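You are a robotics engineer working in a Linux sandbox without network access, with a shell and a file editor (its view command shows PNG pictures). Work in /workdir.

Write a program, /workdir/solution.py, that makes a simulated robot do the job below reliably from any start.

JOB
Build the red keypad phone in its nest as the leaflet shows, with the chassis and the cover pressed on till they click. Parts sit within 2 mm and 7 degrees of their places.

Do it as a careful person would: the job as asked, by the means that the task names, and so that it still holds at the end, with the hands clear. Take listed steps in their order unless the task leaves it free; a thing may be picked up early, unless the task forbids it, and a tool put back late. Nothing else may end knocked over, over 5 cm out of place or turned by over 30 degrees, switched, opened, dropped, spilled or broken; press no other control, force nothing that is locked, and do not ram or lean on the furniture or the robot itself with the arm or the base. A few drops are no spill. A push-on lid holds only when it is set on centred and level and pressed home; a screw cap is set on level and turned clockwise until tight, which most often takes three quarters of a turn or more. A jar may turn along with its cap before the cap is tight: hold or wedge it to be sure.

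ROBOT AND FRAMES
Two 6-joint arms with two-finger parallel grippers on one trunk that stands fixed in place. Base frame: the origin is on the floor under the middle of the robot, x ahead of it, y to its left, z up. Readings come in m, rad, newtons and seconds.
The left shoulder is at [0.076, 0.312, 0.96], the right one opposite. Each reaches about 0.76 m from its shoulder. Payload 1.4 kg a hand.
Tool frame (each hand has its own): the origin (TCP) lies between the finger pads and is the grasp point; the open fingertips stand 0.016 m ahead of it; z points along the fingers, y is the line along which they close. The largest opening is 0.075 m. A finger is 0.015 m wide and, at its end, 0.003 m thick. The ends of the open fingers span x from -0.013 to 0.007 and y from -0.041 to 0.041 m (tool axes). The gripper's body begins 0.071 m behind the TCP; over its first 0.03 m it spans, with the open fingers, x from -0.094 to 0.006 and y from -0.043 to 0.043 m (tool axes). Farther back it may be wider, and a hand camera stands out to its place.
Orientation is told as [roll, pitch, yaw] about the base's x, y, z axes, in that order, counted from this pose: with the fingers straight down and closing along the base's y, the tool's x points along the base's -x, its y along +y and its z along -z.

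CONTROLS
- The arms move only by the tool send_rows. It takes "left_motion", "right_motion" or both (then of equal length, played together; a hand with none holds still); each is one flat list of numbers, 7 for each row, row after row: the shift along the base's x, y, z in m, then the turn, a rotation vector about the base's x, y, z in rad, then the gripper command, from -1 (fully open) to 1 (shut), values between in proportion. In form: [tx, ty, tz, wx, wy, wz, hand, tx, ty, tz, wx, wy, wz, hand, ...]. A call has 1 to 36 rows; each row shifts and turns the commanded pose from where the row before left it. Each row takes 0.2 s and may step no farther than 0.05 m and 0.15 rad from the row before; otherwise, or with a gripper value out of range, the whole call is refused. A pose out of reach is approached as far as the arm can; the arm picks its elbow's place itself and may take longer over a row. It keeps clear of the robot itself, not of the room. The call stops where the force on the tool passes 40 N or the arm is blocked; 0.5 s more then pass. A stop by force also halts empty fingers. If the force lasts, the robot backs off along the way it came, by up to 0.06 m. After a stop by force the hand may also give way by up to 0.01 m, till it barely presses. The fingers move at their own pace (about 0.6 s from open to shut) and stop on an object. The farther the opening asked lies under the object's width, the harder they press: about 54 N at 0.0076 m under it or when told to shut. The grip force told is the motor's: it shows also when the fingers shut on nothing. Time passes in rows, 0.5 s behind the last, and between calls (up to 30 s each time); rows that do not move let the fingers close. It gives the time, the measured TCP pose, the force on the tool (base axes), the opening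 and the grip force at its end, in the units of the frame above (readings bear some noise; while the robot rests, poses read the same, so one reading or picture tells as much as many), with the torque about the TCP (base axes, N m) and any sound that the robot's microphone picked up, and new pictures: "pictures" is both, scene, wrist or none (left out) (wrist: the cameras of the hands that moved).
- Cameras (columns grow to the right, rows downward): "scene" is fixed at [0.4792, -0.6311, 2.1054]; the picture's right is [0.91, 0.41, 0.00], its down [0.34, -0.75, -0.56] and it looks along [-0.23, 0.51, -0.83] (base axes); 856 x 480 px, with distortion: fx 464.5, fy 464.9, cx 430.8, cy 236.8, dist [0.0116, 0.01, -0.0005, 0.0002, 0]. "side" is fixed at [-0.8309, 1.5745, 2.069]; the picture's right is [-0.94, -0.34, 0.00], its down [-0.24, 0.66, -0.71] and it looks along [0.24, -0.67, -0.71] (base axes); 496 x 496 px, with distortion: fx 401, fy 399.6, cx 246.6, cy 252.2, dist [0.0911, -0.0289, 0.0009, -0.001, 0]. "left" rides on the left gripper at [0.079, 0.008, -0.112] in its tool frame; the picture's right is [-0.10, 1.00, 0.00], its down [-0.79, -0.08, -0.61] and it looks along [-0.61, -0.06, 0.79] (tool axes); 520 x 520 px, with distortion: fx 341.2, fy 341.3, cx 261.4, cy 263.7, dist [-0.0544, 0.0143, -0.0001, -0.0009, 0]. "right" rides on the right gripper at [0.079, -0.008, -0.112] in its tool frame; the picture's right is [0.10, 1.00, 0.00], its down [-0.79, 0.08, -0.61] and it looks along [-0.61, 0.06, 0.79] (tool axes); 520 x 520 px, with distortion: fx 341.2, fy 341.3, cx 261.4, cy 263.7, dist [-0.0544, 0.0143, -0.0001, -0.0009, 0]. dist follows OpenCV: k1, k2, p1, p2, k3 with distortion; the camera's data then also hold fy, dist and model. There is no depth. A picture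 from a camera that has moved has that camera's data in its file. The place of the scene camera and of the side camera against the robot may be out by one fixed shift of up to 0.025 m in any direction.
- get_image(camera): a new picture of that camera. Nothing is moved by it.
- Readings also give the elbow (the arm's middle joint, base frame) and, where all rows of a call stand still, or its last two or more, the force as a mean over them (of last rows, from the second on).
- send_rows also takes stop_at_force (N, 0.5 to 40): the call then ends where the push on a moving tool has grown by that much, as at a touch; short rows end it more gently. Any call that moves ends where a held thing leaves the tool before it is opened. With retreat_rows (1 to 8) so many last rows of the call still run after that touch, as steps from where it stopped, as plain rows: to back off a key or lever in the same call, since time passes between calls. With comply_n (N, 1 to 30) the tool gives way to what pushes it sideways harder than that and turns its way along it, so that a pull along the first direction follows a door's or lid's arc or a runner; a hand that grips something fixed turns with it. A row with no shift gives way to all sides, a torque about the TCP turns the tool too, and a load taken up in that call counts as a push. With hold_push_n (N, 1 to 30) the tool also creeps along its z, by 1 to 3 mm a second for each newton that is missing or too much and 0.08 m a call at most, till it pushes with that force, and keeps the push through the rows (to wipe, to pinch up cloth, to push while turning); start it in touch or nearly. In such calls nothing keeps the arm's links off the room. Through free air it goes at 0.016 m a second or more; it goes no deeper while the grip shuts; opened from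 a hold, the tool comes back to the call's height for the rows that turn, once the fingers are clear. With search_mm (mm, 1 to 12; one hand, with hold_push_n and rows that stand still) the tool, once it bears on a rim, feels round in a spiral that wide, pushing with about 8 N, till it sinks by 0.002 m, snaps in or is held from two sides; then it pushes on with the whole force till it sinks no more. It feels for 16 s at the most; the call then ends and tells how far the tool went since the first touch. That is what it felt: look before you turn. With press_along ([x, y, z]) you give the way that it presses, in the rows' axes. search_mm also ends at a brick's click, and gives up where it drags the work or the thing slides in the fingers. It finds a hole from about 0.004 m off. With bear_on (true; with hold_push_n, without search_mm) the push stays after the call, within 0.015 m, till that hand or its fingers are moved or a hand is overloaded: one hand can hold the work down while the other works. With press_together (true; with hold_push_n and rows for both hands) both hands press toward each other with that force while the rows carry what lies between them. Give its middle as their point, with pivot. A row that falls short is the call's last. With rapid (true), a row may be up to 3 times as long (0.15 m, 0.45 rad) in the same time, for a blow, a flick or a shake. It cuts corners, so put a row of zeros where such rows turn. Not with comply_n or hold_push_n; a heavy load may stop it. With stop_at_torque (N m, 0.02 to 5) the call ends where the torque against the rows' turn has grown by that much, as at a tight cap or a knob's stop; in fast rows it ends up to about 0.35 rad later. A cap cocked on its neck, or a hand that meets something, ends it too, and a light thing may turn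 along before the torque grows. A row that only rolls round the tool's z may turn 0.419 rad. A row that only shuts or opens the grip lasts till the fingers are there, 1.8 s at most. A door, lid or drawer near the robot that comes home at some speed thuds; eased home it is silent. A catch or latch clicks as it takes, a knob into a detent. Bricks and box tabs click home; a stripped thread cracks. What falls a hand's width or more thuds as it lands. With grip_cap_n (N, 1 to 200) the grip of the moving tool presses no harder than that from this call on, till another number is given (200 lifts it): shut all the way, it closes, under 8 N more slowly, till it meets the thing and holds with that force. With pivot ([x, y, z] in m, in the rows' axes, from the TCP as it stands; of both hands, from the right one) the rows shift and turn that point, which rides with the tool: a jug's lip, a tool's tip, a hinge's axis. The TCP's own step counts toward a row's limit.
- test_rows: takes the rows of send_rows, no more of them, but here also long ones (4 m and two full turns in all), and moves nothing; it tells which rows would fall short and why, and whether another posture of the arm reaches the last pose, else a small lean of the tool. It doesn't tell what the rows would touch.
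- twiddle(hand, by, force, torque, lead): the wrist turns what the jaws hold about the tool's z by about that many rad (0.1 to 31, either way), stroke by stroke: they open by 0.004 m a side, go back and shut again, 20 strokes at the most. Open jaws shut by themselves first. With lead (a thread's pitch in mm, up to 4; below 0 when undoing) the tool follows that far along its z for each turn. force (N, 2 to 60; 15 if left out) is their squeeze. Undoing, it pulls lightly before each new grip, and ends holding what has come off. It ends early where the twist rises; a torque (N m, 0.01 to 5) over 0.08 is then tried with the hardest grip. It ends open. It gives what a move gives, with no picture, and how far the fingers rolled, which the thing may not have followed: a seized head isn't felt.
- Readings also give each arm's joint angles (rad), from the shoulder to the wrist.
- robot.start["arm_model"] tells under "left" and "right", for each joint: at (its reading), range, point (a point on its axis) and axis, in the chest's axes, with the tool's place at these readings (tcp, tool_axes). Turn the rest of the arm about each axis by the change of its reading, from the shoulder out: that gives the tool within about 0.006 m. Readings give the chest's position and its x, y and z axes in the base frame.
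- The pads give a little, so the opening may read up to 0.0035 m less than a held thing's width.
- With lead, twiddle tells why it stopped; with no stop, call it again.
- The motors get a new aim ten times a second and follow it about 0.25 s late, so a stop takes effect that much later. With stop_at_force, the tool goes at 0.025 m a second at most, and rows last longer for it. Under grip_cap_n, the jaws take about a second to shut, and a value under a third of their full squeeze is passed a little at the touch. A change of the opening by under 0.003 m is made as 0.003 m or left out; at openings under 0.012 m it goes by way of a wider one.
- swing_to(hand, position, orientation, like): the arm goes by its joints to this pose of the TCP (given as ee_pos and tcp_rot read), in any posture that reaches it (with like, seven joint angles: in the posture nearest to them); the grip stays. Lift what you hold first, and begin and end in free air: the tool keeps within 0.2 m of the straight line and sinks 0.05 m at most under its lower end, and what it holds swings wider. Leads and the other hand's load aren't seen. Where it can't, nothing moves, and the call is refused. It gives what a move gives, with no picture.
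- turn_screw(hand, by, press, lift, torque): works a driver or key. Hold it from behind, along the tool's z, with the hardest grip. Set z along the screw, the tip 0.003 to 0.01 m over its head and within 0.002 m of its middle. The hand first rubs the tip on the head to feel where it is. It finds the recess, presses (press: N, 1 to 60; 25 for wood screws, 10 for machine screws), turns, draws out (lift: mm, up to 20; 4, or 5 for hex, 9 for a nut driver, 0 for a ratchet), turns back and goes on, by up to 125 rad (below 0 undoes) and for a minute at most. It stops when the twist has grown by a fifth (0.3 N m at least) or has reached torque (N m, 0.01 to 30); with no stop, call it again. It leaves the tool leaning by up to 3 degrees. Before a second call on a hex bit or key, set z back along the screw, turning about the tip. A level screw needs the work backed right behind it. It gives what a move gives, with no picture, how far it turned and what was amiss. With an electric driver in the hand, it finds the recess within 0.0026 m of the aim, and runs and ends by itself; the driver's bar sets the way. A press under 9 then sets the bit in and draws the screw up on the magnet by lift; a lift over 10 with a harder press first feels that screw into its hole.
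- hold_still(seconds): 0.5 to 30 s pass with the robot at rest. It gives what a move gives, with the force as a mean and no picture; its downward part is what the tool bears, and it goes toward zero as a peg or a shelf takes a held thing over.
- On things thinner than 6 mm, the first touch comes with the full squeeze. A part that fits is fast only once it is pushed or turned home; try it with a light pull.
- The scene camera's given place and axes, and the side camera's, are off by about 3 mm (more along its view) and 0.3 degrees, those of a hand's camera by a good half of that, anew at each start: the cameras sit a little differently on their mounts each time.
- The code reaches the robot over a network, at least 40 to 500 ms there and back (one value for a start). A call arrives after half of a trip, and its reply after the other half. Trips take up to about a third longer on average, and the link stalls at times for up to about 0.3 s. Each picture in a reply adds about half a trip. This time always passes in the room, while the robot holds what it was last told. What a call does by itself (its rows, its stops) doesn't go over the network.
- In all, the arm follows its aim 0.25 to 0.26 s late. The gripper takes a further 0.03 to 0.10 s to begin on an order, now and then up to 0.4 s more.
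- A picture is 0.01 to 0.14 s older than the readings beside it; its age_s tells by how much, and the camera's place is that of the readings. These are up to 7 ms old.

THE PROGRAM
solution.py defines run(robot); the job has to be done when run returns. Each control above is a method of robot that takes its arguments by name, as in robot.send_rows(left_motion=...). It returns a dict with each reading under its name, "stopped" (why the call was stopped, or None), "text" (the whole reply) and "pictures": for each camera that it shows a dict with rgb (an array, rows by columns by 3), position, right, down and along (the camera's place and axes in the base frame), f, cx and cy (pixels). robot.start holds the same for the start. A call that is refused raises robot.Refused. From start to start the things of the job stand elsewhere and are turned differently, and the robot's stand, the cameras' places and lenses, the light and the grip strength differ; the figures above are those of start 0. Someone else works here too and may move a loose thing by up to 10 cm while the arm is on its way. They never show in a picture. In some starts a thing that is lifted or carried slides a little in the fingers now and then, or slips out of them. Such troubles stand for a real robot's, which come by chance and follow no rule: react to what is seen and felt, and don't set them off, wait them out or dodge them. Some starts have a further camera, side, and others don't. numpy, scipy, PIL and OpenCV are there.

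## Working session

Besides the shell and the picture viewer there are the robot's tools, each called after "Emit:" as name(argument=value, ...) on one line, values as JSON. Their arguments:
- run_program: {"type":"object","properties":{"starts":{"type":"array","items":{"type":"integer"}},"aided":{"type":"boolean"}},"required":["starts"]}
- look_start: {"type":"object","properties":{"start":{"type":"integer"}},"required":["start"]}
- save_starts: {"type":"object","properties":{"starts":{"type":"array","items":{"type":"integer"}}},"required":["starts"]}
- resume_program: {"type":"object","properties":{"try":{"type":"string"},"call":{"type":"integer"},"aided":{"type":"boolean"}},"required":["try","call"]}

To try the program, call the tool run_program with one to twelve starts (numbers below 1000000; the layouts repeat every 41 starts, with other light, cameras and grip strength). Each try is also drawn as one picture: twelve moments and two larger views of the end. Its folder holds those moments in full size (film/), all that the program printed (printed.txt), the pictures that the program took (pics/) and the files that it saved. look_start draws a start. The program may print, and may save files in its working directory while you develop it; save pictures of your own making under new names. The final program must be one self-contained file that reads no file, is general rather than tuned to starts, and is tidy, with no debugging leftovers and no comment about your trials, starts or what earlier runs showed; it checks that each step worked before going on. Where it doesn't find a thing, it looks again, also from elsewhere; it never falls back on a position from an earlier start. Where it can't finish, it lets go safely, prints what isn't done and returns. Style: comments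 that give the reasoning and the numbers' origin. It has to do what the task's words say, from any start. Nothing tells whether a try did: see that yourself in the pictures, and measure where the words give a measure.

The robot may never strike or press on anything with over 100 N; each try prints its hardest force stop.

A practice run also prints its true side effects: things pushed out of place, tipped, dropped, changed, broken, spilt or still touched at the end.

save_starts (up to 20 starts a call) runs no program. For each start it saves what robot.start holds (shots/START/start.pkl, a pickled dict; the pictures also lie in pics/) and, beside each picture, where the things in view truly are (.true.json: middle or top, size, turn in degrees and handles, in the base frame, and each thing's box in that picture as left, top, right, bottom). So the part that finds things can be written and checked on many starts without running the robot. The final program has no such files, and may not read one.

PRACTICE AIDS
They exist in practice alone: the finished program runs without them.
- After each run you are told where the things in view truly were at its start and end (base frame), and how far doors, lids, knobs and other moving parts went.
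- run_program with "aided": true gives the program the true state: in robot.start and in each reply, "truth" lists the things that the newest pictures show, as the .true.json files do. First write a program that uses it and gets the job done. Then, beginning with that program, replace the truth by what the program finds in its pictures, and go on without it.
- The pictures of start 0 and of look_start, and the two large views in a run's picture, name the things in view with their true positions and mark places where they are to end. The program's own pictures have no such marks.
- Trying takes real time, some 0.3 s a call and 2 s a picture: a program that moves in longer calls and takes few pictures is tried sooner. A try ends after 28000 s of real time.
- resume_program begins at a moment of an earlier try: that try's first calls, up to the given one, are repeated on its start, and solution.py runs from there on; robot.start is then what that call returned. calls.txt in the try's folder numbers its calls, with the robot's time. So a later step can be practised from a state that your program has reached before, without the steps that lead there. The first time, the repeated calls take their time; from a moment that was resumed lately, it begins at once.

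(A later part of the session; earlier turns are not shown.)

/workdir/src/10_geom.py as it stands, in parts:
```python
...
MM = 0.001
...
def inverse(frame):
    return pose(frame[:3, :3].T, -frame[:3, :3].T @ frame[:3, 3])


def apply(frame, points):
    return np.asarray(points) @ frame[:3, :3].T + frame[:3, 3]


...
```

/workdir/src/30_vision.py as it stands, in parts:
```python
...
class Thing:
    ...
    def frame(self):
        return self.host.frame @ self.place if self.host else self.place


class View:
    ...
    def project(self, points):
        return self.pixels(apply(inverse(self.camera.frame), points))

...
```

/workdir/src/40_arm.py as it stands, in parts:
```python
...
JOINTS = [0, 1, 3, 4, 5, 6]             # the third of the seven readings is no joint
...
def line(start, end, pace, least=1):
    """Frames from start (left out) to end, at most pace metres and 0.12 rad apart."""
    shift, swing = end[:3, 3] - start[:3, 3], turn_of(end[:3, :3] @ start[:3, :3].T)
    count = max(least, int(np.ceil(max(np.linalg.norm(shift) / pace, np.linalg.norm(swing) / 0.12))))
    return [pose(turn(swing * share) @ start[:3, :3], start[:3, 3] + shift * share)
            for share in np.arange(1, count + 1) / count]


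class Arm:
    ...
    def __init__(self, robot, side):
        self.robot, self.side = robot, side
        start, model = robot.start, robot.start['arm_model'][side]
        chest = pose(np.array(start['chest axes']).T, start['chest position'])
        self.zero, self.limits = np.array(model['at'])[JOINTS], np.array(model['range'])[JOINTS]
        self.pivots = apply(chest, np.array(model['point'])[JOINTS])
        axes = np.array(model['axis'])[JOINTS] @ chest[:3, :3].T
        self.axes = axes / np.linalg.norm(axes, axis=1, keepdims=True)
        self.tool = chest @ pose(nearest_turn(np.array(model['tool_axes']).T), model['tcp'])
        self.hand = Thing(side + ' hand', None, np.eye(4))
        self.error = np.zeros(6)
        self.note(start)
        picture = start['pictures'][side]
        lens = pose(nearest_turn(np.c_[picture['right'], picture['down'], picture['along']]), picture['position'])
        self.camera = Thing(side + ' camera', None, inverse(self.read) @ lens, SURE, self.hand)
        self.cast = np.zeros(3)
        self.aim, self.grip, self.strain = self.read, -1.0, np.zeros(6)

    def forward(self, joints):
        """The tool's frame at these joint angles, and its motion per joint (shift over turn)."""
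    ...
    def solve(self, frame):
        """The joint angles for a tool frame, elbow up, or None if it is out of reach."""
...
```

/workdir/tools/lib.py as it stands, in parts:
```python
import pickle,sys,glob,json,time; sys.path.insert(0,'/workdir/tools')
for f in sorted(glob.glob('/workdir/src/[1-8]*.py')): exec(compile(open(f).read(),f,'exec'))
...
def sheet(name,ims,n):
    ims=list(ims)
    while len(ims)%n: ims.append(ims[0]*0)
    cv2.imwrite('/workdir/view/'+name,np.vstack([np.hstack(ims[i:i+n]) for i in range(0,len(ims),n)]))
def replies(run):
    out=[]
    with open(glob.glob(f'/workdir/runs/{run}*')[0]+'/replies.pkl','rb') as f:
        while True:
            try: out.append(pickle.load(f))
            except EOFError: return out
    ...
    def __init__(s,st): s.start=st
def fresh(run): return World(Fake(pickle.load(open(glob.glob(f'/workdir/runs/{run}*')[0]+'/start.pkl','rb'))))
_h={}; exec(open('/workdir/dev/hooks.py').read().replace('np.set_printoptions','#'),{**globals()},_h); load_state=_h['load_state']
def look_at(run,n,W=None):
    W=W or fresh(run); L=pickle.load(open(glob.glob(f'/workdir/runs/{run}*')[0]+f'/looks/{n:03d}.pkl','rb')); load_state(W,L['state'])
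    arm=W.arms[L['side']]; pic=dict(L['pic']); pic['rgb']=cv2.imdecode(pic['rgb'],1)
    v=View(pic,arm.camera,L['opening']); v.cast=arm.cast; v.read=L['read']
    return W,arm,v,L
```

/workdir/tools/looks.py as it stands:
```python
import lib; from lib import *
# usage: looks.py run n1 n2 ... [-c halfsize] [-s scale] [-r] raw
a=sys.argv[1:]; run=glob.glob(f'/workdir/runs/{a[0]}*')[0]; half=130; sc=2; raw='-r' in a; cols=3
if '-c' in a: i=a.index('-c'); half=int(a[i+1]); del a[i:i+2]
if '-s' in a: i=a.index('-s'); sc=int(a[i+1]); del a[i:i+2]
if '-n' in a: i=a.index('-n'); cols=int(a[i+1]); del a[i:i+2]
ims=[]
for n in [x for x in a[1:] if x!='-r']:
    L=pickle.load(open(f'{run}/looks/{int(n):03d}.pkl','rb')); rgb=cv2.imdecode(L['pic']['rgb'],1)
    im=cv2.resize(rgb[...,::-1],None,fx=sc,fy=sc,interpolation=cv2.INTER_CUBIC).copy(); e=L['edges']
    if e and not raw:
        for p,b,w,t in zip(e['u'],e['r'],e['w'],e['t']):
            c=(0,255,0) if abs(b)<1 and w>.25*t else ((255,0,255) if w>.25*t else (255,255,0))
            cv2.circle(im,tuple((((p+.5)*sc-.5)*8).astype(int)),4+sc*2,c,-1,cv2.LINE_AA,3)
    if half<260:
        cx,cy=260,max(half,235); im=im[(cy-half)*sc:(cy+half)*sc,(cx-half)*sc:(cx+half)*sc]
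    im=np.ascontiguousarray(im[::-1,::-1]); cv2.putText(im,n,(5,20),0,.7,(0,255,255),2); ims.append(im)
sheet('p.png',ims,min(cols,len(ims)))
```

Emit:
run_program(starts=[4], aided=true)

```text
start 4: the program ran to its end; ended at 427 s after 171 calls; force stops 0; side effects: none; picture: runs/015_start4/film.png
truly, at the start (base frame, m): face shell middle [0.263, 0.246, 0.755], turned -92.0 degrees; earpiece middle [0.494, 0.28, 0.752], turned -92.0 degrees; display middle [0.428, 0.283, 0.752], turned -92.0 degrees; keypad middle [0.425, 0.199, 0.752], turned -92.0 degrees; microphone middle [0.491, 0.196, 0.752], turned -92.0 degrees; main board middle [0.349, 0.243, 0.751], turned -92.0 degrees; camera middle [0.441, -0.149, 0.753], turned -88.0 degrees; torch lamp middle [0.443, -0.193, 0.753], turned -88.0 degrees; loudspeaker middle [0.378, -0.276, 0.753], turned -88.0 degrees; vibration motor middle [0.445, -0.237, 0.753], turned -88.0 degrees; small battery middle [0.373, -0.162, 0.753], turned -88.0 degrees; aerial middle [0.376, -0.224, 0.753], turned -88.0 degrees; test card middle [0.446, -0.281, 0.75], turned -88.0 degrees; chassis middle [0.239, 0.016, 0.746], turned 28.0 degrees; battery cover middle [0.516, 0.047, 0.744], turned -91.0 degrees; blue parts mat middle [0.324, -0.22, 0.745], turned -88.0 degrees
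truly, at the end (base frame, m): face shell middle [0.384, 0.01, 0.753], turned -90.0 degrees; earpiece middle [0.383, 0.063, 0.752], turned -90.0 degrees; display middle [0.383, 0.033, 0.752], turned -90.0 degrees; keypad middle [0.383, -0.014, 0.752], turned -90.0 degrees; main board middle [0.383, 0.01, 0.756], turned -90.0 degrees; camera middle [0.441, -0.149, 0.753], turned -88.0 degrees; torch lamp middle [0.443, -0.193, 0.753], turned -88.0 degrees; loudspeaker middle [0.378, -0.276, 0.753], turned -88.0 degrees; vibration motor middle [0.445, -0.237, 0.753], turned -88.0 degrees; small battery middle [0.373, -0.162, 0.753], turned -88.0 degrees; aerial middle [0.376, -0.224, 0.753], turned -88.0 degrees; test card middle [0.446, -0.281, 0.75], turned -88.0 degrees; chassis middle [0.263, 0.014, 0.746], turned -3.0 degrees; battery cover middle [0.516, 0.047, 0.744], turned -91.0 degrees; blue parts mat middle [0.324, -0.22, 0.745], turned -88.0 degrees; blue parts mat middle [0.371, 0.242, 0.745], turned -92.0 degrees
99 228
[147|76|360] open main board miss [ 1.4  1.7  0.5 -2.8 -2.2  0.4] slid [ 0.1  0.0 -0.2 -3.0 -1.7  0.1] F [ 0.0  0.3 -0.2] lag [-0.1 -0.1 -0.2] 0.99 222
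[148|77|363] left main board miss [ 1.4  1.7  0.6 -2.6 -2.3  0.3] slid [ 0.0 -0.0 -0.2 -2.9 -1.8  0.1] F [ 0.2 -0.1  1.0] lag [ 1.5 -1.5  4.0] 0.99 220
[148|77|363] === step 6 chassis
[149|78|371]    weak look chassis (np.float64(0.542005965007511), 90)
[150|79|374]    weak look chassis (np.float64(0.5831110963655327), 99)
[153|79|0]    reply: taken
[153|80|0]    weak look chassis (np.float64(0.5264628663027525), 93)
[153|80|0] pick chassis 2 miss [-1.0 -0.0  0.3] (np.float64(0.5264628663027525), 93)
[155|80|381] shut 53.60 20.20 miss [-1.6  0.1  0.2]
[155|81|381]    weak look chassis (np.float64(0.572885912307796), 91)
[155|81|381] in hand [-1.0  0.1 -0.3 -0.1  0.0 -0.0] (np.float64(0.572885912307796), 91)
[156|81|385]    reply: stopped in row 12 (left hand): the held thing left the tool; the commanded pose is now the measured one
[156|82|385]    weak look nest (np.float64(0.5905993664340169), 141)
[156|82|385] over chassis miss [  -4.2 -112.1   46.7   -0.7   -1.8   77.9] slid [-0.8 -0.0 -0.0 -0.2 -1.2  0.4] F [ 1.7 -2.1 -1.9] lag [0.0 0.0 0.0] 0.05 11
[161|82|0]    reply: taken
[161|83|0] hover chassis miss [ 0.0  1.5  6.0  0.2 -2.6  0.1] slid [-1.8 -0.0 -0.0 -0.2 -3.6  0.5] F [-0.5  1.8  0.4] lag [-0.6 -0.4 -1.5] 0.27 17
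[164|83|0]    reply: taken
[164|84|0] hover chassis miss [ 0.2 -0.3  5.9  0.1 -1.6  1.4] slid [-2.7 -0.0 -0.0  0.2 -5.3  1.6] F [-1.5  1.9  0.7] lag [ 0.7  2.5 -2.2] 0.23 18
[165|85|404] down chassis miss [-0.0  0.2  6.1  0.3 -0.9  1.5] slid [-2.6 -0.0 -0.0  0.3 -5.7  3.2] F [-0.1  1.8  3.3] lag [-1.0  1.2 -9.5] 0.27 20
[166|86|410] stir chassis miss [ 1.0  1.3  6.3  0.8  1.5 -4.3] slid [-2.0 -0.0 -0.0  1.3 -3.7 -1.2] F [ 0.5 -1.6  2.2] lag [-0.9  0.4 -4.6] 0.14 8
[167|87|415] stir chassis miss [-0.1  1.2  6.1 -0.6 -1.9  0.5] slid [-2.7  0.0 -0.1  0.2 -5.7 -0.4] F [1.3 0.2 1.9] lag [-1.0  0.2 -3.8] 0.38 23
[168|88|421] stir chassis miss [ 0.7  1.1  6.3  0.4  0.8 -1.8] slid [-2.3  0.0 -0.0  0.6 -4.7 -2.3] F [-2.5  2.5  2.3] lag [-1.5 -0.3 -4.3] 0.15 7
[170|89|424] open chassis miss [-0.5  1.2  3.9  0.3 -0.7 -0.9] slid [-1.6  0.1 -0.1 -0.2 -1.5  1.1] F [-0.8 -0.3 -0.2] lag [ 0.1  0.4 -0.8] 0.52 25
[171|90|427] left chassis miss [-0.4  1.0  3.9  0.3 -0.1 -0.9] slid [-1.5 -0.1 -0.0 -0.2 -0.9  1.0] F [ 0.8  0.3 -0.9] lag [ 0.7 -1.2  5.3] 0.26 23
[171|90|427] === step 7 vibration motor
```

```bash
cd /workdir && cut -c1-200 runs/015*/printed.txt
```

```text
[8|6|27] === step 0 face shell
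[13|8|0]    reply: taken
[13|9|0] pick face shell 1 miss [-0.2 -0.3 -0.1] (np.float64(0.9880862059163845), 461)
[15|9|71] shut 53.60 16.40 miss [-0.5 -0.6 -0.1]
[15|10|71] in hand [-0.0 -0.1  0.2 -0.7 -0.3  0.2] (np.float64(0.984192394535756), 444)
[16|11|77] over face shell miss [ 2.7 -0.7 20.9 -0.1  0.5  0.0] slid [ 0.0 -0.1 -0.0 -0.0 -0.0  0.0] F [ 0.4 -0.4 -0.2] lag [-0.4  0.5 -3.6] 0.98 442
[22|11|0]    reply: taken
[22|12|0] hover face shell miss [ 0.8 -0.0  5.6  0.1  0.2 -0.3] slid [ 0.0 -0.1  0.0 -0.0  0.0  0.0] F [ 2.2 -0.8 -0.7] lag [-0.5 -1.2  2.0] 0.99 443
[28|12|0]    reply: taken
[28|13|0] hover face shell miss [ 0.7 -0.7  6.2 -0.2  0.2 -0.4] slid [-0.0 -0.1  0.0 -0.1  0.0 -0.0] F [-0.1  1.9 -0.7] lag [ 1.1 -1.7  3.2] 0.99 444
[29|14|93] down face shell miss [ 0.1  0.3  0.9  0.1  0.0 -0.1] slid [-0.0 -0.1  0.0 -0.1  0.0  0.0] F [-0.9 -0.1  1.5] lag [-1.0  0.8 -4.3] 0.99 444
[30|15|98] stir face shell miss [ 0.1  0.3  0.9 -0.1  0.2 -0.1] slid [-0.0 -0.1  0.0 -0.1  0.0  0.0] F [-1.5  0.8  1.3] lag [-0.3  0.3 -4.1] 0.99 444
[31|16|103] stir face shell miss [ 0.1  0.3  0.8 -0.1  0.1 -0.0] slid [-0.0 -0.1  0.0 -0.1  0.0  0.0] F [-0.8  0.0  1.0] lag [ 0.0  0.6 -3.8] 0.99 445
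[32|17|108] stir face shell miss [ 0.1  0.3  0.8 -0.1  0.1  0.1] slid [-0.0 -0.1  0.0 -0.1  0.0  0.0] F [ 1.3 -1.2  2.6] lag [-0.1  0.3 -4.0] 0.99 444
[34|18|111] open face shell miss [-0.2  0.3  0.5 -0.1  0.4  0.1] slid [ 0.2 -0.7 -0.5 -0.1  0.2 -0.0] F [ 0.6 -1.5  0.3] lag [-0.7 -0.4 -0.6] 0.99 455
[35|19|114] left face shell miss [-0.2  0.3  0.6  0.0  0.4  0.1] slid [ 0.2 -0.7 -0.4  0.0  0.2 -0.0] F [ 0.2 -0.4  0.2] lag [ 1.0 -1.6  4.8] 0.99 433
[35|19|114] === step 1 microphone
[39|21|0]    reply: taken
[39|22|0] pick microphone 1 miss [-0.4  0.6 -0.1] (np.float64(1.0), 86)
[41|22|128] shut 7.90 39.20 miss [-1.0  0.9 -0.2]
[41|23|128] in hand [-0.1 -0.0  0.1 -0.5  0.1 -0.4] (np.float64(1.0), 30)
[42|24|133] over microphone miss [-2.0  0.1 25.6  0.6 -0.6 -0.1] slid [-0.0  0.1  0.0  0.4 -0.0 -0.0] F [ 1.2 -0.2 -0.5] lag [-1.1 -0.1 -4.9] 0.87 16
[48|24|0]    reply: taken
[48|25|0] hover microphone miss [ 0.4 -0.9  4.9 -0.4  0.0 -0.2] slid [-0.0  0.0  0.0  0.2 -0.1 -0.0] F [-1.1  0.8 -0.7] lag [ 0.6 -0.5  0.3] 0.83 20
[50|25|0]    reply: taken
[50|26|0] hover microphone miss [ 0.6 -0.4  3.6 -0.3 -0.1 -0.0] slid [-0.0  0.0  0.0  0.1 -0.1 -0.0] F [ 0.8 -0.6  0.0] lag [ 1.5 -0.3  2.0] 0.86 21
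[51|27|145] down microphone miss [ 1.1  0.2  2.2 -0.3 -0.2 -0.1] slid [-0.0  0.0 -0.0 -0.0 -0.1 -0.1] F [-0.4  2.4  2.7] lag [-0.3  2.1 -6.2] 0.89 22
[52|28|150] stir microphone miss [ 1.7  0.9  2.2  0.1 -0.6 -0.0] slid [-0.0  0.0  0.0  0.1 -0.1 -0.1] F [ 1.8 -1.2  1.1] lag [-0.5  1.6 -4.1] 0.83 20
[53|29|156] stir microphone miss [ 2.1  1.0  2.3  0.1 -0.6  0.2] slid [-0.0  0.0  0.0  0.0 -0.1 -0.0] F [-1.3  1.5  0.9] lag [-1.1  1.8 -4.0] 0.86 21
[54|30|161] stir microphone miss [ 2.9  1.9  2.1 -0.1 -0.7  0.2] slid [-0.0 -0.0 -0.0 -0.2  0.0 -0.0] F [ 0.2 -0.8  2.2] lag [-1.6  2.9 -3.6] 0.89 22
[56|31|163] open microphone miss [ 2.9  0.2  1.3  0.7 -1.1  0.3] slid [-0.6 -1.6 -0.1  0.7 -0.2  0.1] F [-1.9  0.0  0.8] lag [ 0.1  0.5 -0.4] 0.36 22
[57|32|166] left microphone miss [ 1.4 -0.2  1.3  0.8 -1.8  0.6] slid [-2.1 -2.0 -0.1  0.9 -1.0  0.4] F [ 0.1 -0.4 -0.8] lag [ 0.9 -1.5  5.0] 0.82 62
[57|32|166] === step 2 earpiece
[65|34|0]    reply: taken
[65|35|0] pick earpiece 5 miss [1.0 0.3 0.2] (np.float64(1.0), 98)
[67|35|188] shut 17.30 13.40 miss [1.3 1.2 1.1]
[67|36|188] in hand [ 1.1 -0.1 -1.1 -0.0 -0.0 -0.2] (np.float64(0.9896044847325641), 49)
[68|37|193] over earpiece miss [ 1.4  3.5 25.6  0.2 -0.5  0.2] slid [-0.0 -0.0  0.0  0.2 -0.1 -0.0] F [0.0 0.2 1.5] lag [-1.2  1.0 -4.4] 1.00 51
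[74|37|0]    reply: taken
[74|38|0] hover earpiece miss [-0.7  0.0  4.0  0.0 -0.2  0.2] slid [-0.0 -0.0  0.0  0.2 -0.0  0.0] F [-1.5  0.5 -0.2] lag [ 0.3 -0.6 -0.0] 0.83 51
[75|39|202] down earpiece miss [-0.0  0.1 -0.5  0.1  0.4 -0.0] slid [-0.1 -0.0  0.0  0.1  0.1 -0.0] F [-1.1  1.6  1.1] lag [ 0.1 -0.5 -2.6] 1.00 70
[77|40|205] open earpiece miss [-0.4  0.3 -0.4  0.3  0.3 -0.1] slid [ 0.1 -0.2 -0.0  0.3 -0.1 -0.2] F [1.1 1.0 0.7] lag [-0.4 -0.4 -0.2] 0.74 94
[78|41|208] left earpiece miss [-0.5  0.3 -0.4  0.2  0.8  0.1] slid [-0.0 -0.2 -0.0  0.2  0.4  0.1] F [ 0.9 -0.2 -0.9] lag [ 1.0 -1.7  4.7] 0.76 93
[78|41|208] === step 3 keypad
[86|43|0]    reply: taken
[86|44|0] pick keypad 5 miss [ 0.7 -0.6  0.2] (np.float64(1.0), 191)
[88|44|226] shut 41.30 12.30 miss [0.9 0.4 0.7]
[88|45|226] in hand [ 0.6 -0.1 -0.9 -0.1 -0.2  0.0] (np.float64(0.9931374823327829), 155)
[89|46|231] over keypad miss [ 0.6 -0.1 21.9 -0.1  0.0  0.1] slid [-0.1 -0.1  0.0 -0.0  0.3 -0.1] F [-0.5  1.3  0.2] lag [-1.0  0.3 -2.7] 0.99 148
[93|46|0]    reply: taken
[93|47|0] hover keypad miss [ 0.4  0.0  3.8 -0.0  0.0  0.1] slid [-0.0 -0.1  0.0 -0.1 -0.0 -0.0] F [0.0 0.3 0.1] lag [0.2 0.8 0.7] 1.00 155
[94|48|239] down keypad miss [ 0.5  0.2  0.0 -0.1  0.2  0.0] slid [-0.0 -0.1  0.0 -0.1  0.0 -0.0] F [-1.0  1.3  0.4] lag [-1.3  1.5 -3.9] 0.99 155
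[96|49|242] open keypad miss [-0.4 -0.4  0.1 -0.4  0.3 -0.1] slid [-1.0 -0.7 -0.3 -0.3  0.3 -0.2] F [-1.2  0.0 -0.2] lag [-0.1  0.1 -0.3] 1.00 182
[97|50|245] left keypad miss [-0.4 -0.4  0.1 -0.1  0.4 -0.2] slid [-1.0 -0.6 -0.2 -0.0  0.3 -0.2] F [-1.4 -0.5 -0.8] lag [ 0.6 -1.2  6.3] 0.99 180
[97|50|245] === step 4 display
[104|52|0]    reply: taken
[104|53|0] pick display 4 miss [ 0.5 -0.0  0.0] (np.float64(1.0), 146)
[106|53|263] shut 39.60 11.40 miss [ 0.0 -0.4 -0.4]
[106|54|263] in hand [ 0.9 -0.1  0.3 -0.7 -0.4  0.0] (np.float64(1.0), 110)
[107|55|268] over display miss [-0.4  1.0 23.7 -0.5 -0.5  0.2] slid [ 0.0 -0.1  0.0 -0.3 -0.1 -0.1] F [1.1 0.1 0.5] lag [ 0.6  1.1 -2.2] 0.94 103
[109|55|0]    reply: taken
[109|56|0] hover display miss [-0.4  0.2  2.8  0.3 -0.6  0.3] slid [ 0.0 -0.1  0.0 -0.1 -0.4  0.1] F [-0.1  0.0  0.4] lag [-0.6  0.3 -0.9] 0.98 98
[110|57|274] down display miss [ 0.1  0.6  1.6 -0.0  0.2 -0.1] slid [-0.0 -0.1  0.0 -0.1 -0.3  0.2] F [-1.1  0.6  1.3] lag [-0.3 -0.2 -2.3] 0.99 109
[111|58|280] stir display miss [ 0.1  0.5  1.5 -0.1  0.1 -0.0] slid [ 0.0 -0.1  0.0 -0.2 -0.3  0.1] F [-0.4  0.5  1.2] lag [-0.9 -0.0 -3.9] 0.98 108
[112|59|285] stir display miss [ 0.0  0.4  1.4 -0.2  0.2 -0.0] slid [-0.0 -0.1  0.0 -0.2 -0.3  0.1] F [-1.7  1.3  1.1] lag [-0.8 -0.4 -4.2] 0.99 109
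[113|60|291] stir display miss [ 0.5  1.0  1.2 -0.0  0.2  0.0] slid [-0.0 -0.1  0.0 -0.0 -0.3  0.2] F [ 0.9 -2.4  1.6] lag [-1.2  0.7 -3.7] 0.99 109
[115|61|294] open display miss [-0.9 -0.0  0.9  0.1  0.3  0.2] slid [-1.2 -1.3 -0.1  0.0 -0.0  0.2] F [ 1.0 -0.5  0.2] lag [-0.3 -0.2 -0.4] 0.93 126
[116|62|297] left display miss [-0.7  0.2  0.8  0.2  0.2 -0.0] slid [-1.0 -1.2 -0.2  0.0 -0.1 -0.0] F [ 0.2 -0.2 -0.2] lag [ 0.6 -1.5  4.3] 0.98 110
[116|62|297] === step 5 main board
[124|64|0]    reply: taken
[124|65|0] pick main board 5 miss [-0.3  0.5 -0.8] (np.float64(0.8918699186991871), 247)
[130|65|0]    reply: taken
[130|66|0] pick main board 5 miss [-0.6  2.6  0.9] (np.float64(0.9280457890433362), 260)
[132|66|0]    reply: taken
[132|67|0] pick main board 1 miss [ 0.2 -0.1 -0.1] (np.float64(0.9056910569105692), 254)
[134|67|324] shut 46.60 13.50 miss [ 0.2  1.3 -0.3]
[134|68|324] in hand [ 0.5 -0.1  0.9 -0.8 -0.3 -0.0] (np.float64(0.9472247497725205), 231)
[135|69|329] over main board miss [ 0.1 -0.5 22.0 -0.4 -0.5 -0.3] slid [-0.0 -0.1  0.0 -0.4  0.0  0.0] F [-0.4 -0.2  0.9] lag [ 0.1  0.7 -2.3] 0.97 232
[139|69|0]    reply: taken
[139|70|0] hover main board miss [ 0.1 -0.9  4.6  0.1 -0.0  0.2] slid [-0.0 -0.1  0.0 -0.2  0.0 -0.0] F [ 0.4 -0.7 -1.0] lag [-0.3 -0.1  3.8] 0.98 207
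[141|70|0]    reply: taken
[141|71|0] hover main board miss [ 0.2 -0.6  4.5  0.1 -0.1 -0.1] slid [-0.0 -0.1  0.0 -0.3  0.0 -0.0] F [ 0.7 -0.3 -0.6] lag [1.0 0.2 0.7] 0.98 223
[142|72|340] down main board miss [ 1.7  2.2  1.8  0.3 -0.3  0.0] slid [-0.0 -0.1  0.0 -0.4 -0.0  0.0] F [-0.1 -0.2 -0.4] lag [-0.5  0.9 -3.1] 0.98 232
[143|73|345] stir main board miss [ 1.3  1.9  1.0  0.3 -0.3  0.0] slid [ 0.0 -0.1  0.0 -0.4 -0.0  0.0] F [ 1.0 -1.9  1.4] lag [-1.5  1.6 -3.5] 0.98 201
[144|74|351] stir main board miss [ 1.5  2.2  1.0  0.3 -0.4  0.1] slid [ 0.0 -0.1  0.0 -0.4 -0.1  0.0] F [-0.7  1.1  1.4] lag [-1.9  1.6 -3.9] 0.96 206
[145|75|357] stir main board miss [ 1.5  1.6  1.0  0.3 -0.4  0.3] slid [ 0.0 -0.1 -0.0 -0.5 -0.2  0.0] F [-0.1 -0.3  2.1] lag [-1.4  1.7 -3.8] 0.99 228
[147|76|360] open main board miss [ 1.4  1.7  0.5 -2.8 -2.2  0.4] slid [ 0.1  0.0 -0.2 -3.0 -1.7  0.1] F [ 0.0  0.3 -0.2] lag [-0.1 -0.1 -0.2] 0.99 222
[148|77|363] left main board miss [ 1.4  1.7  0.6 -2.6 -2.3  0.3] slid [ 0.0 -0.0 -0.2 -2.9 -1.8  0.1] F [ 0.2 -0.1  1.0] lag [ 1.5 -1.5  4.0] 0.99 220
[148|77|363] === step 6 chassis
[149|78|371]    weak look chassis (np.float64(0.542005965007511), 90)
[150|79|374]    weak look chassis (np.float64(0.5831110963655327), 99)
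[153|79|0]    reply: taken
[153|80|0]    weak look chassis (np.float64(0.5264628663027525), 93)
[153|80|0] pick chassis 2 miss [-1.0 -0.0  0.3] (np.float64(0.5264628663027525), 93)
[155|80|381] shut 53.60 20.20 miss [-1.6  0.1  0.2]
[155|81|381]    weak look chassis (np.float64(0.572885912307796), 91)
[155|81|381] in hand [-1.0  0.1 -0.3 -0.1  0.0 -0.0] (np.float64(0.572885912307796), 91)
[156|81|385]    reply: stopped in row 12 (left hand): the held thing left the tool; the commanded pose is now the measured one
[156|82|385]    weak look nest (np.float64(0.5905993664340169), 141)
[156|82|385] over chassis miss [  -4.2 -112.1   46.7   -0.7   -1.8   77.9] slid [-0.8 -0.0 -0.0 -0.2 -1.2  0.4] F [ 1.7 -2.1 -1.9] lag [0.0 0.0 0.0] 0.05 11
[161|82|0]    reply: taken
[161|83|0] hover chassis miss [ 0.0  1.5  6.0  0.2 -2.6  0.1] slid [-1.8 -0.0 -0.0 -0.2 -3.6  0.5] F [-0.5  1.8  0.4] lag [-0.6 -0.4 -1.5] 0.27 17
[164|83|0]    reply: taken
[164|84|0] hover chassis miss [ 0.2 -0.3  5.9  0.1 -1.6  1.4] slid [-2.7 -0.0 -0.0  0.2 -5.3  1.6] F [-1.5  1.9  0.7] lag [ 0.7  2.5 -2.2] 0.23 18
[165|85|404] down chassis miss [-0.0  0.2  6.1  0.3 -0.9  1.5] slid [-2.6 -0.0 -0.0  0.3 -5.7  3.2] F [-0.1  1.8  3.3] lag [-1.0  1.2 -9.5] 0.27 20
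[166|86|410] stir chassis miss [ 1.0  1.3  6.3  0.8  1.5 -4.3] slid [-2.0 -0.0 -0.0  1.3 -3.7 -1.2] F [ 0.5 -1.6  2.2] lag [-0.9  0.4 -4.6] 0.14 8
[167|87|415] stir chassis miss [-0.1  1.2  6.1 -0.6 -1.9  0.5] slid [-2.7  0.0 -0.1  0.2 -5.7 -0.4] F [1.3 0.2 1.9] lag [-1.0  0.2 -3.8] 0.38 23
[168|88|421] stir chassis miss [ 0.7  1.1  6.3  0.4  0.8 -1.8] slid [-2.3  0.0 -0.0  0.6 -4.7 -2.3] F [-2.5  2.5  2.3] lag [-1.5 -0.3 -4.3] 0.15 7
[170|89|424] open chassis miss [-0.5  1.2  3.9  0.3 -0.7 -0.9] slid [-1.6  0.1 -0.1 -0.2 -1.5  1.1] F [-0.8 -0.3 -0.2] lag [ 0.1  0.4 -0.8] 0.52 25
[171|90|427] left chassis miss [-0.4  1.0  3.9  0.3 -0.1 -0.9] slid [-1.5 -0.1 -0.0 -0.2 -0.9  1.0] F [ 0.8  0.3 -0.9] lag [ 0.7 -1.2  5.3] 0.26 23
[171|90|427] === step 7 vibration motor
```

```bash
cd /workdir && python tools/looks.py 015 27 32 62 72 77 79 -c 130
```

```text
(no output)
```

View /workdir/view/p.png

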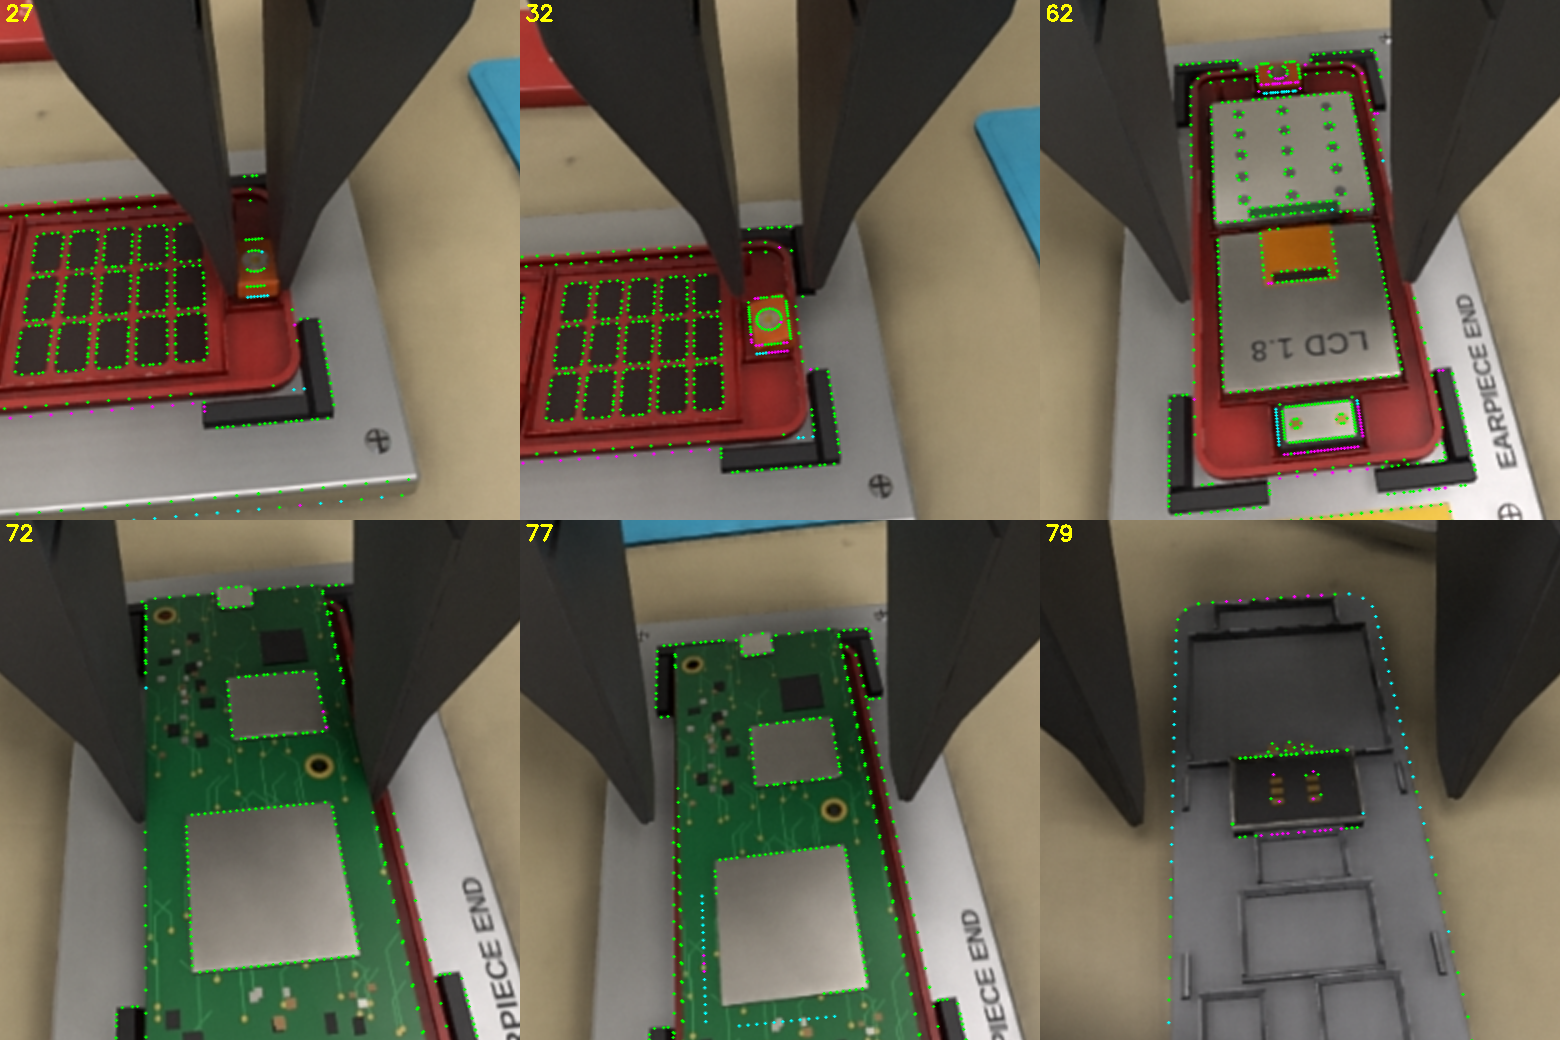

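```bash
cd /workdir && cat > tools/e2.py <<'EOF'
import lib; from lib import *
np.set_printoptions(precision=2,suppress=True,linewidth=220,floatmode='fixed')
D=[]
for run in ('012','015','013','014'):
    W=fresh(run)
    for f in sorted(glob.glob(f'runs/{run}*/looks/*.pkl')):
        L=pickle.load(open(f,'rb')); a=L['state']['arms'][L['side']]; arm=W.arms[L['side']]; r=a['reply']; s=L['side']
        qc,qr=arm.solve(a['aim']),arm.solve(a['read'])
        if qc is None or qr is None: continue
        J=arm.forward(qr)[1]; tau=J.T@np.r_[r[s+'_force'],r[s+'_torque']]
        D.append(np.r_[qc-qr,tau,qr-np.array(r[s+'_joint angles'])[JOINTS]])
D=np.array(D); print(len(D))
for j in range(6):
    A=np.c_[D[:,j],np.ones(len(D))]; c=np.linalg.lstsq(A,D[:,6+j],rcond=None)[0]
    print(j,'K',c,'res',np.std(A@c-D[:,6+j]),'sd dq',D[:,j].std()*1e3,'mean',D[:,j].mean()*1e3,'sd tau',D[:,6+j].std(),'q-diff',D[:,12+j].mean()*1e3,D[:,12+j].std()*1e3)
A=np.c_[D[:,:6],np.ones(len(D))]; print(np.linalg.lstsq(A,D[:,6:12],rcond=None)[0].T)
EOF
python tools/e2.py; python - <<'EOF'
import pickle
import sys; sys.path.insert(0,'/workdir/tools')
from lib import *
r=replies('015'); print(r[50][3]['text'][:1500]); print(pickle.load(open(glob.glob('/workdir/runs/015*')[0]+'/start.pkl','rb'))['arm_model']['left'])
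EOF
```

```text
212
0 K [-30.33  -0.00] res 0.23867970075219436 sd dq 2.5705387936438706 mean -0.32940017738415284 sd tau 0.25108972371183796 q-diff 0.06454436547033869 0.663792111638071
1 K [-24.78  -0.09] res 0.4504759789890495 sd dq 7.122327028073296 mean 3.6642660040075747 sd tau 0.4838035847064461 q-diff 0.3649705524077516 1.0443148247757414
2 K [-26.08  -0.03] res 0.5742065597597059 sd dq 8.010623790499997 mean 1.6010585111913733 sd tau 0.6110209529251148 q-diff -0.0991531245549006 1.592358017571011
3 K [2.19 0.05] res 0.44000751165598356 sd dq 7.183390489468999 mean -3.1371546153866614 sd tau 0.4402899130948718 q-diff -0.22125125217641906 1.3140279868934037
4 K [-2.08 -0.00] res 0.10796746075154584 sd dq 3.6891815840515587 mean 0.6253595438791067 sd tau 0.10823898313431848 q-diff -0.09447451883428219 0.8349443538059653
5 K [-3.85  0.01] res 0.048589418283688145 sd dq 3.8583475744472295 mean -0.747633156072405 sd tau 0.05080788222349839 q-diff 0.11686358647664981 0.9600289527879526
[[-31.14  -3.71  -4.39  -9.30   4.41   0.48  -0.02]
 [-24.57 -38.29 -35.19  -6.67  10.81 -13.33  -0.03]
 [-26.23 -20.08 -38.76 -18.60  28.86 -31.11  -0.04]
 [-12.90   0.73 -22.04 -18.79  22.53 -22.28  -0.02]
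 [ 12.80   1.12  -0.06   1.56  -5.99   2.01   0.00]
 [  0.86   0.36   0.20   0.40   0.20  -4.06   0.01]]
clock: 145.1
left_ee_pos: [0.3868, -0.0393, 0.7706]
left_tcp_rot: [0.019, -0.052, 0.031]
left_force: [-0.4, 2.4, 2.7]
left_torque: [-0.01, -0.02, 0.0]
left_opening: 0.0079
left_grip_force: 39.0
left_joint angles: [0.756, 1.087, 0.0, 1.005, 1.026, 1.621, 0.787]
left_elbow: [0.245, 0.126, 1.0828]
right_ee_pos: [0.27, -0.3988, 0.9486]
right_tcp_rot: [-0.036, -0.011, 0.019]
right_force: [-0.1, 0.1, -0.1]
right_torque: [-0.01, 0.05, 0.01]
right_opening: 0.075
right_grip_force: 0.0
right_joint angles: [-0.349, -0.012, 0.0, 1.962, 1.169, 1.602, -0.368]
right_elbow: [0.0759, -0.3061, 1.2241]
left joints allow a turn about the tool's z of: [2.967, -1.222]
chest position: [0.0, 0.0001, 0.9601]
chest axes: [[1.0, 0.0, 0.0], [0.0, 1.0, 0.0], [0.0, 0.0, 1.0]]
{'at': [0.69202, 0.14172, 0.0, 1.54322, 1.46049, 1.56451, 0.68906], 'range': [[-2.58309, 3.01942], [-1.53589, 2.05949], [0.0, 0.0], [0.03491, 3.05433], [-1.53589, 1.53589], [0.03491, 3.10669], [-2.05949, 2.05949]], 'point': [[0.06, 0.3, -0.0409], [0.0754, 0.2872, 0.0], [0.0754, 0.2872, 0.0], [0.1041, 0.2634, 0.2614], [0.2968, 0.1037, 0.2931], [0.327, 0.0787, 0.2189], [0.2963, 0.1039, 0.1838]], 'axis': [[0.0, 0.0, -1.0], [0.6381, 0.7699, 0.0], [0.0, 0.0, 0.0], [0.6381, 0.7699, 0.0], [0.6381, 0.7699, 0.0], [0.7699, -0.6381, -0.0039], [0.0069, 0.0023, 1.0]], 'slides': [False, False, False, False, False, False, False], 'tcp': [0.2514, 0.1037, 0.0531], 'tool_axes': [[-1.0, 0.003, 0.0069], [0.003, 1.0, -0.0024], [-0.0069, -0.0023, -1.0]]}
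```

```bash
cd /workdir && python - <<'EOF'
import pickle,numpy as np
np.set_printoptions(precision=1,suppress=True,linewidth=220,floatmode='fixed')
L=pickle.load(open('runs/010_start7/log.pkl','rb'))
p0=[np.array(L[0][s+'_ee_pos']) for s in('left','right')]
for o in L[28:62]:
    print(o['tag'],*[f"{(np.array(o[s+'_ee_pos'])-p0[i])*1e3} {(o['qc'][i]-o['qr'][i])*1e3}" for i,s in enumerate(('left','right'))])
EOF
```

```text
tiny- [-0.3  0.5 -0.9] [-2.3 10.9 -8.7  5.4  0.4 -0.1] [0.7 0.3 0.4] [-1.2  2.6 -1.2  0.5  3.3  3.6]
tiny- [-0.3  0.5 -0.9] [-2.3 10.8 -8.5  5.3  0.4 -0.1] [0.8 0.3 0.4] [-1.2  2.1 -0.4  0.2  3.3  3.6]
y+ [-0.3  0.5 -0.9] [-2.7 10.6 -8.0  5.1  0.4 -0.6] [0.8 0.3 0.3] [-0.7  2.0 -0.6  0.5  3.5  4.1]
y+ [-0.8 -0.4 -1.4] [ -5.8  10.5 -10.1   7.2   0.4  -0.6] [ 0.8 -0.6  0.3] [ 1.9  2.0 -0.5  0.5  4.4  6.5]
y+ [-0.5  1.3 -1.2] [ -1.6  11.6 -11.0   7.3   1.3   0.6] [ 0.8 -0.4  0.3] [ 1.9  2.0 -0.5  0.5  4.4  6.5]
y+ [-0.5  1.6 -1.2] [ -2.1  11.0 -10.3   6.6  -0.5   0.1] [0.9 0.2 0.0] [ 1.0  1.1 -0.4  1.2  4.0  5.6]
y+ [-0.5  1.6 -1.2] [-2.6 10.8 -9.8  6.3 -0.5 -0.4] [1.2 0.2 0.1] [ 1.4  1.8 -1.5  3.6  4.2  6.1]
y+ [-0.4  1.7 -1.2] [-2.7 10.3 -9.1  6.0 -0.5 -0.5] [1.1 0.2 0.0] [ 1.9  1.9 -2.2  4.2  4.4  6.5]
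y+ [-0.4  1.7 -1.2] [-3.2 10.1 -8.6  5.8 -0.5 -1.0] [1.1 0.2 0.0] [ 2.4  1.9 -2.2  4.2  4.5  6.9]
y+ [-0.4  1.7 -1.2] [-3.6  9.8 -8.2  5.7 -0.5 -1.5] [1.1 0.2 0.0] [ 2.9  1.9 -2.2  4.2  4.7  7.4]
y+ [-0.7  1.9 -1.6] [-3.7  8.7 -8.1  4.7  0.2 -0.5] [1.1 0.2 0.0] [ 3.3  1.9 -2.2  4.2  4.9  7.8]
y+ [-0.6  2.3 -1.6] [-3.1  8.3 -7.4  4.5  0.2 -1.9] [1.1 0.7 0.0] [ 2.6  1.9 -2.2  4.2  4.6  7.2]
y+ [-0.6  2.6 -1.7] [-2.8  8.3 -7.8  4.9  0.2 -1.6] [1.1 0.6 0.0] [ 3.3  1.9 -2.2  4.2  4.9  7.8]
y+ [-0.9  3.5 -2.0] [ -1.5   9.7 -11.5   7.2   0.2  -0.3] [1.1 0.7 0.0] [ 3.6  1.9 -2.2  4.2  4.9  8.0]
y+ [-1.0  3.6 -2.0] [ -1.6   9.1 -10.5   5.8   0.5  -0.4] [1.1 1.2 0.2] [ 2.9  2.3 -1.9  3.5  4.7  7.4]
y+ [-1.0  3.6 -2.0] [ -2.1   8.8 -10.0   5.6   0.5  -0.9] [1.0 1.2 0.1] [ 3.3  2.5 -2.6  4.1  4.9  7.8]
y+ [-1.0  3.7 -2.0] [-2.3  8.7 -9.8  5.5  0.5 -1.1] [1.1 1.6 0.1] [ 2.9  2.1 -2.1  3.9  4.7  7.4]
y- [-1.0  3.7 -2.0] [ -1.9   9.0 -10.2   5.7   0.5  -0.7] [1.1 1.7 0.1] [ 2.1  2.1 -2.1  3.9  4.4  6.7]
y- [-0.8  3.5 -2.2] [ -1.8   8.8 -10.8   7.4   0.2  -0.6] [1.1 1.5 0.2] [ 2.1  2.3 -1.9  3.5  4.4  6.7]
y- [-0.8  3.6 -2.2] [ -1.2   9.1 -11.4   7.7   0.2   0.0] [1.1 1.5 0.1] [ 1.7  2.1 -2.0  3.9  4.3  6.3]
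y- [-1.0  3.6 -2.0] [ -0.7   9.6 -11.3   6.2   0.5   0.5] [1.1 1.5 0.1] [ 1.2  2.1 -2.0  3.9  4.1  5.8]
y- [-0.9  3.6 -2.1] [ -0.2   9.3 -11.3   6.4   0.5   1.0] [1.1 1.5 0.1] [ 0.7  2.1 -2.0  3.9  4.0  5.4]
y- [-0.9  3.6 -2.1] [  0.2   9.6 -11.7   6.6   0.5   1.4] [1.1 1.2 0.2] [ 1.0  2.3 -1.9  3.5  4.0  5.6]
y- [-0.8  3.6 -2.1] [  0.6  10.3 -12.9   8.1   0.2   1.8] [1.1 1.8 0.3] [-0.9  2.4 -1.7  3.2  3.4  3.8]
y- [-0.8  3.6 -2.1] [  1.1  10.5 -13.4   8.2   0.2   2.3] [1.1 0.8 0.0] [ 0.9  1.9 -2.2  4.2  3.3  3.7]
y- [-0.8  3.6 -2.0] [  1.5  10.9 -13.6   8.0   0.2   2.7] [1.1 0.8 0.0] [ 0.4  1.9 -2.2  4.2  3.2  3.2]
y- [-0.8  3.2 -1.9] [  1.1  10.8 -13.1   7.6   0.2   2.3] [1.0 0.8 0.0] [-0.1  2.3 -2.8  4.4  3.0  2.8]
y- [-0.9  3.2 -2.0] [  1.5  11.2 -14.1   8.3   0.2   2.7] [ 1.0  0.8 -0.1] [-0.5  2.1 -2.9  4.7  2.8  2.3]
y- [-1.6  1.9 -2.5] [ -1.6  11.2 -16.2   9.5   0.5   3.6] [ 1.0  0.8 -0.1] [-1.0  2.1 -2.9  4.7  2.7  1.9]
y- [-0.9  2.9 -2.1] [  1.6  11.5 -15.0   8.9   0.2   4.8] [1.0 0.2 0.0] [-0.1  0.8  0.1  1.0  2.7  1.8]
y- [-1.0  2.5 -2.1] [  1.2  10.8 -13.8   7.5   0.5   4.4] [1.0 0.4 0.0] [-1.0  2.3 -2.8  4.4  2.7  1.9]
y- [-1.0  2.5 -2.1] [  1.5  11.8 -15.6   9.2   0.2   4.7] [1.0 0.4 0.0] [-1.5  0.8  0.1  1.0  2.5  1.4]
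long [-0.9  2.5 -2.1] [  0.9  11.1 -14.4   8.7   0.2   4.1] [1.0 0.3 0.0] [-0.5  0.8  0.1  1.0  2.8  2.3]
long [-0.8  2.4 -2.0] [  0.1  10.5 -12.9   7.8   0.2   3.3] [ 1.0  0.3 -0.1] [ 0.2  0.6 -0.0  1.3  3.1  3.0]
```

```bash
cd /workdir && python - <<'EOF'
import sys; sys.path.insert(0,'tools')
from lib import *
ims=[]
for run,n,name in (('015',78,'chassis'),('014',27,'chassis'),('015',19,'face shell'),('013',23,'face shell')):
    W,arm,v,L=look_at(run,n); p=W[name]
    z=7.1 if name=='chassis' else 4.1
    xs,ys=np.meshgrid(np.arange(-65,65,1/6),np.arange(30,-30,-1/6))
    g=v.project(apply(p.frame,np.stack([xs,ys,0*xs+z],-1)*MM)).astype(np.float32)
    im=cv2.remap(v.rgb[...,::-1],g[...,0],g[...,1],cv2.INTER_CUBIC); im=np.clip(im*(1.5 if name=='chassis' else 1.3),0,255).astype(np.uint8)
    for x in range(-60,61,10): cv2.line(im,((x+65)*6,0),((x+65)*6,8),(0,255,255)); cv2.putText(im,str(x),((x+65)*6-10,20),0,.35,(255,0,0))
    for y in range(-20,21,10): cv2.line(im,(0,(30-y)*6),(8,(30-y)*6),(0,255,255))
    print(name,apply(inverse(p.frame),v.camera.frame[:3,3])/MM); ims.append(im)
sheet('p.png',ims,2)
EOF
```

```text
chassis [-83.8    7.24 153.39]
chassis [-84.91 -28.72 193.04]
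face shell [-80.31   6.32 146.96]
face shell [-10.17 -80.81 148.18]
```

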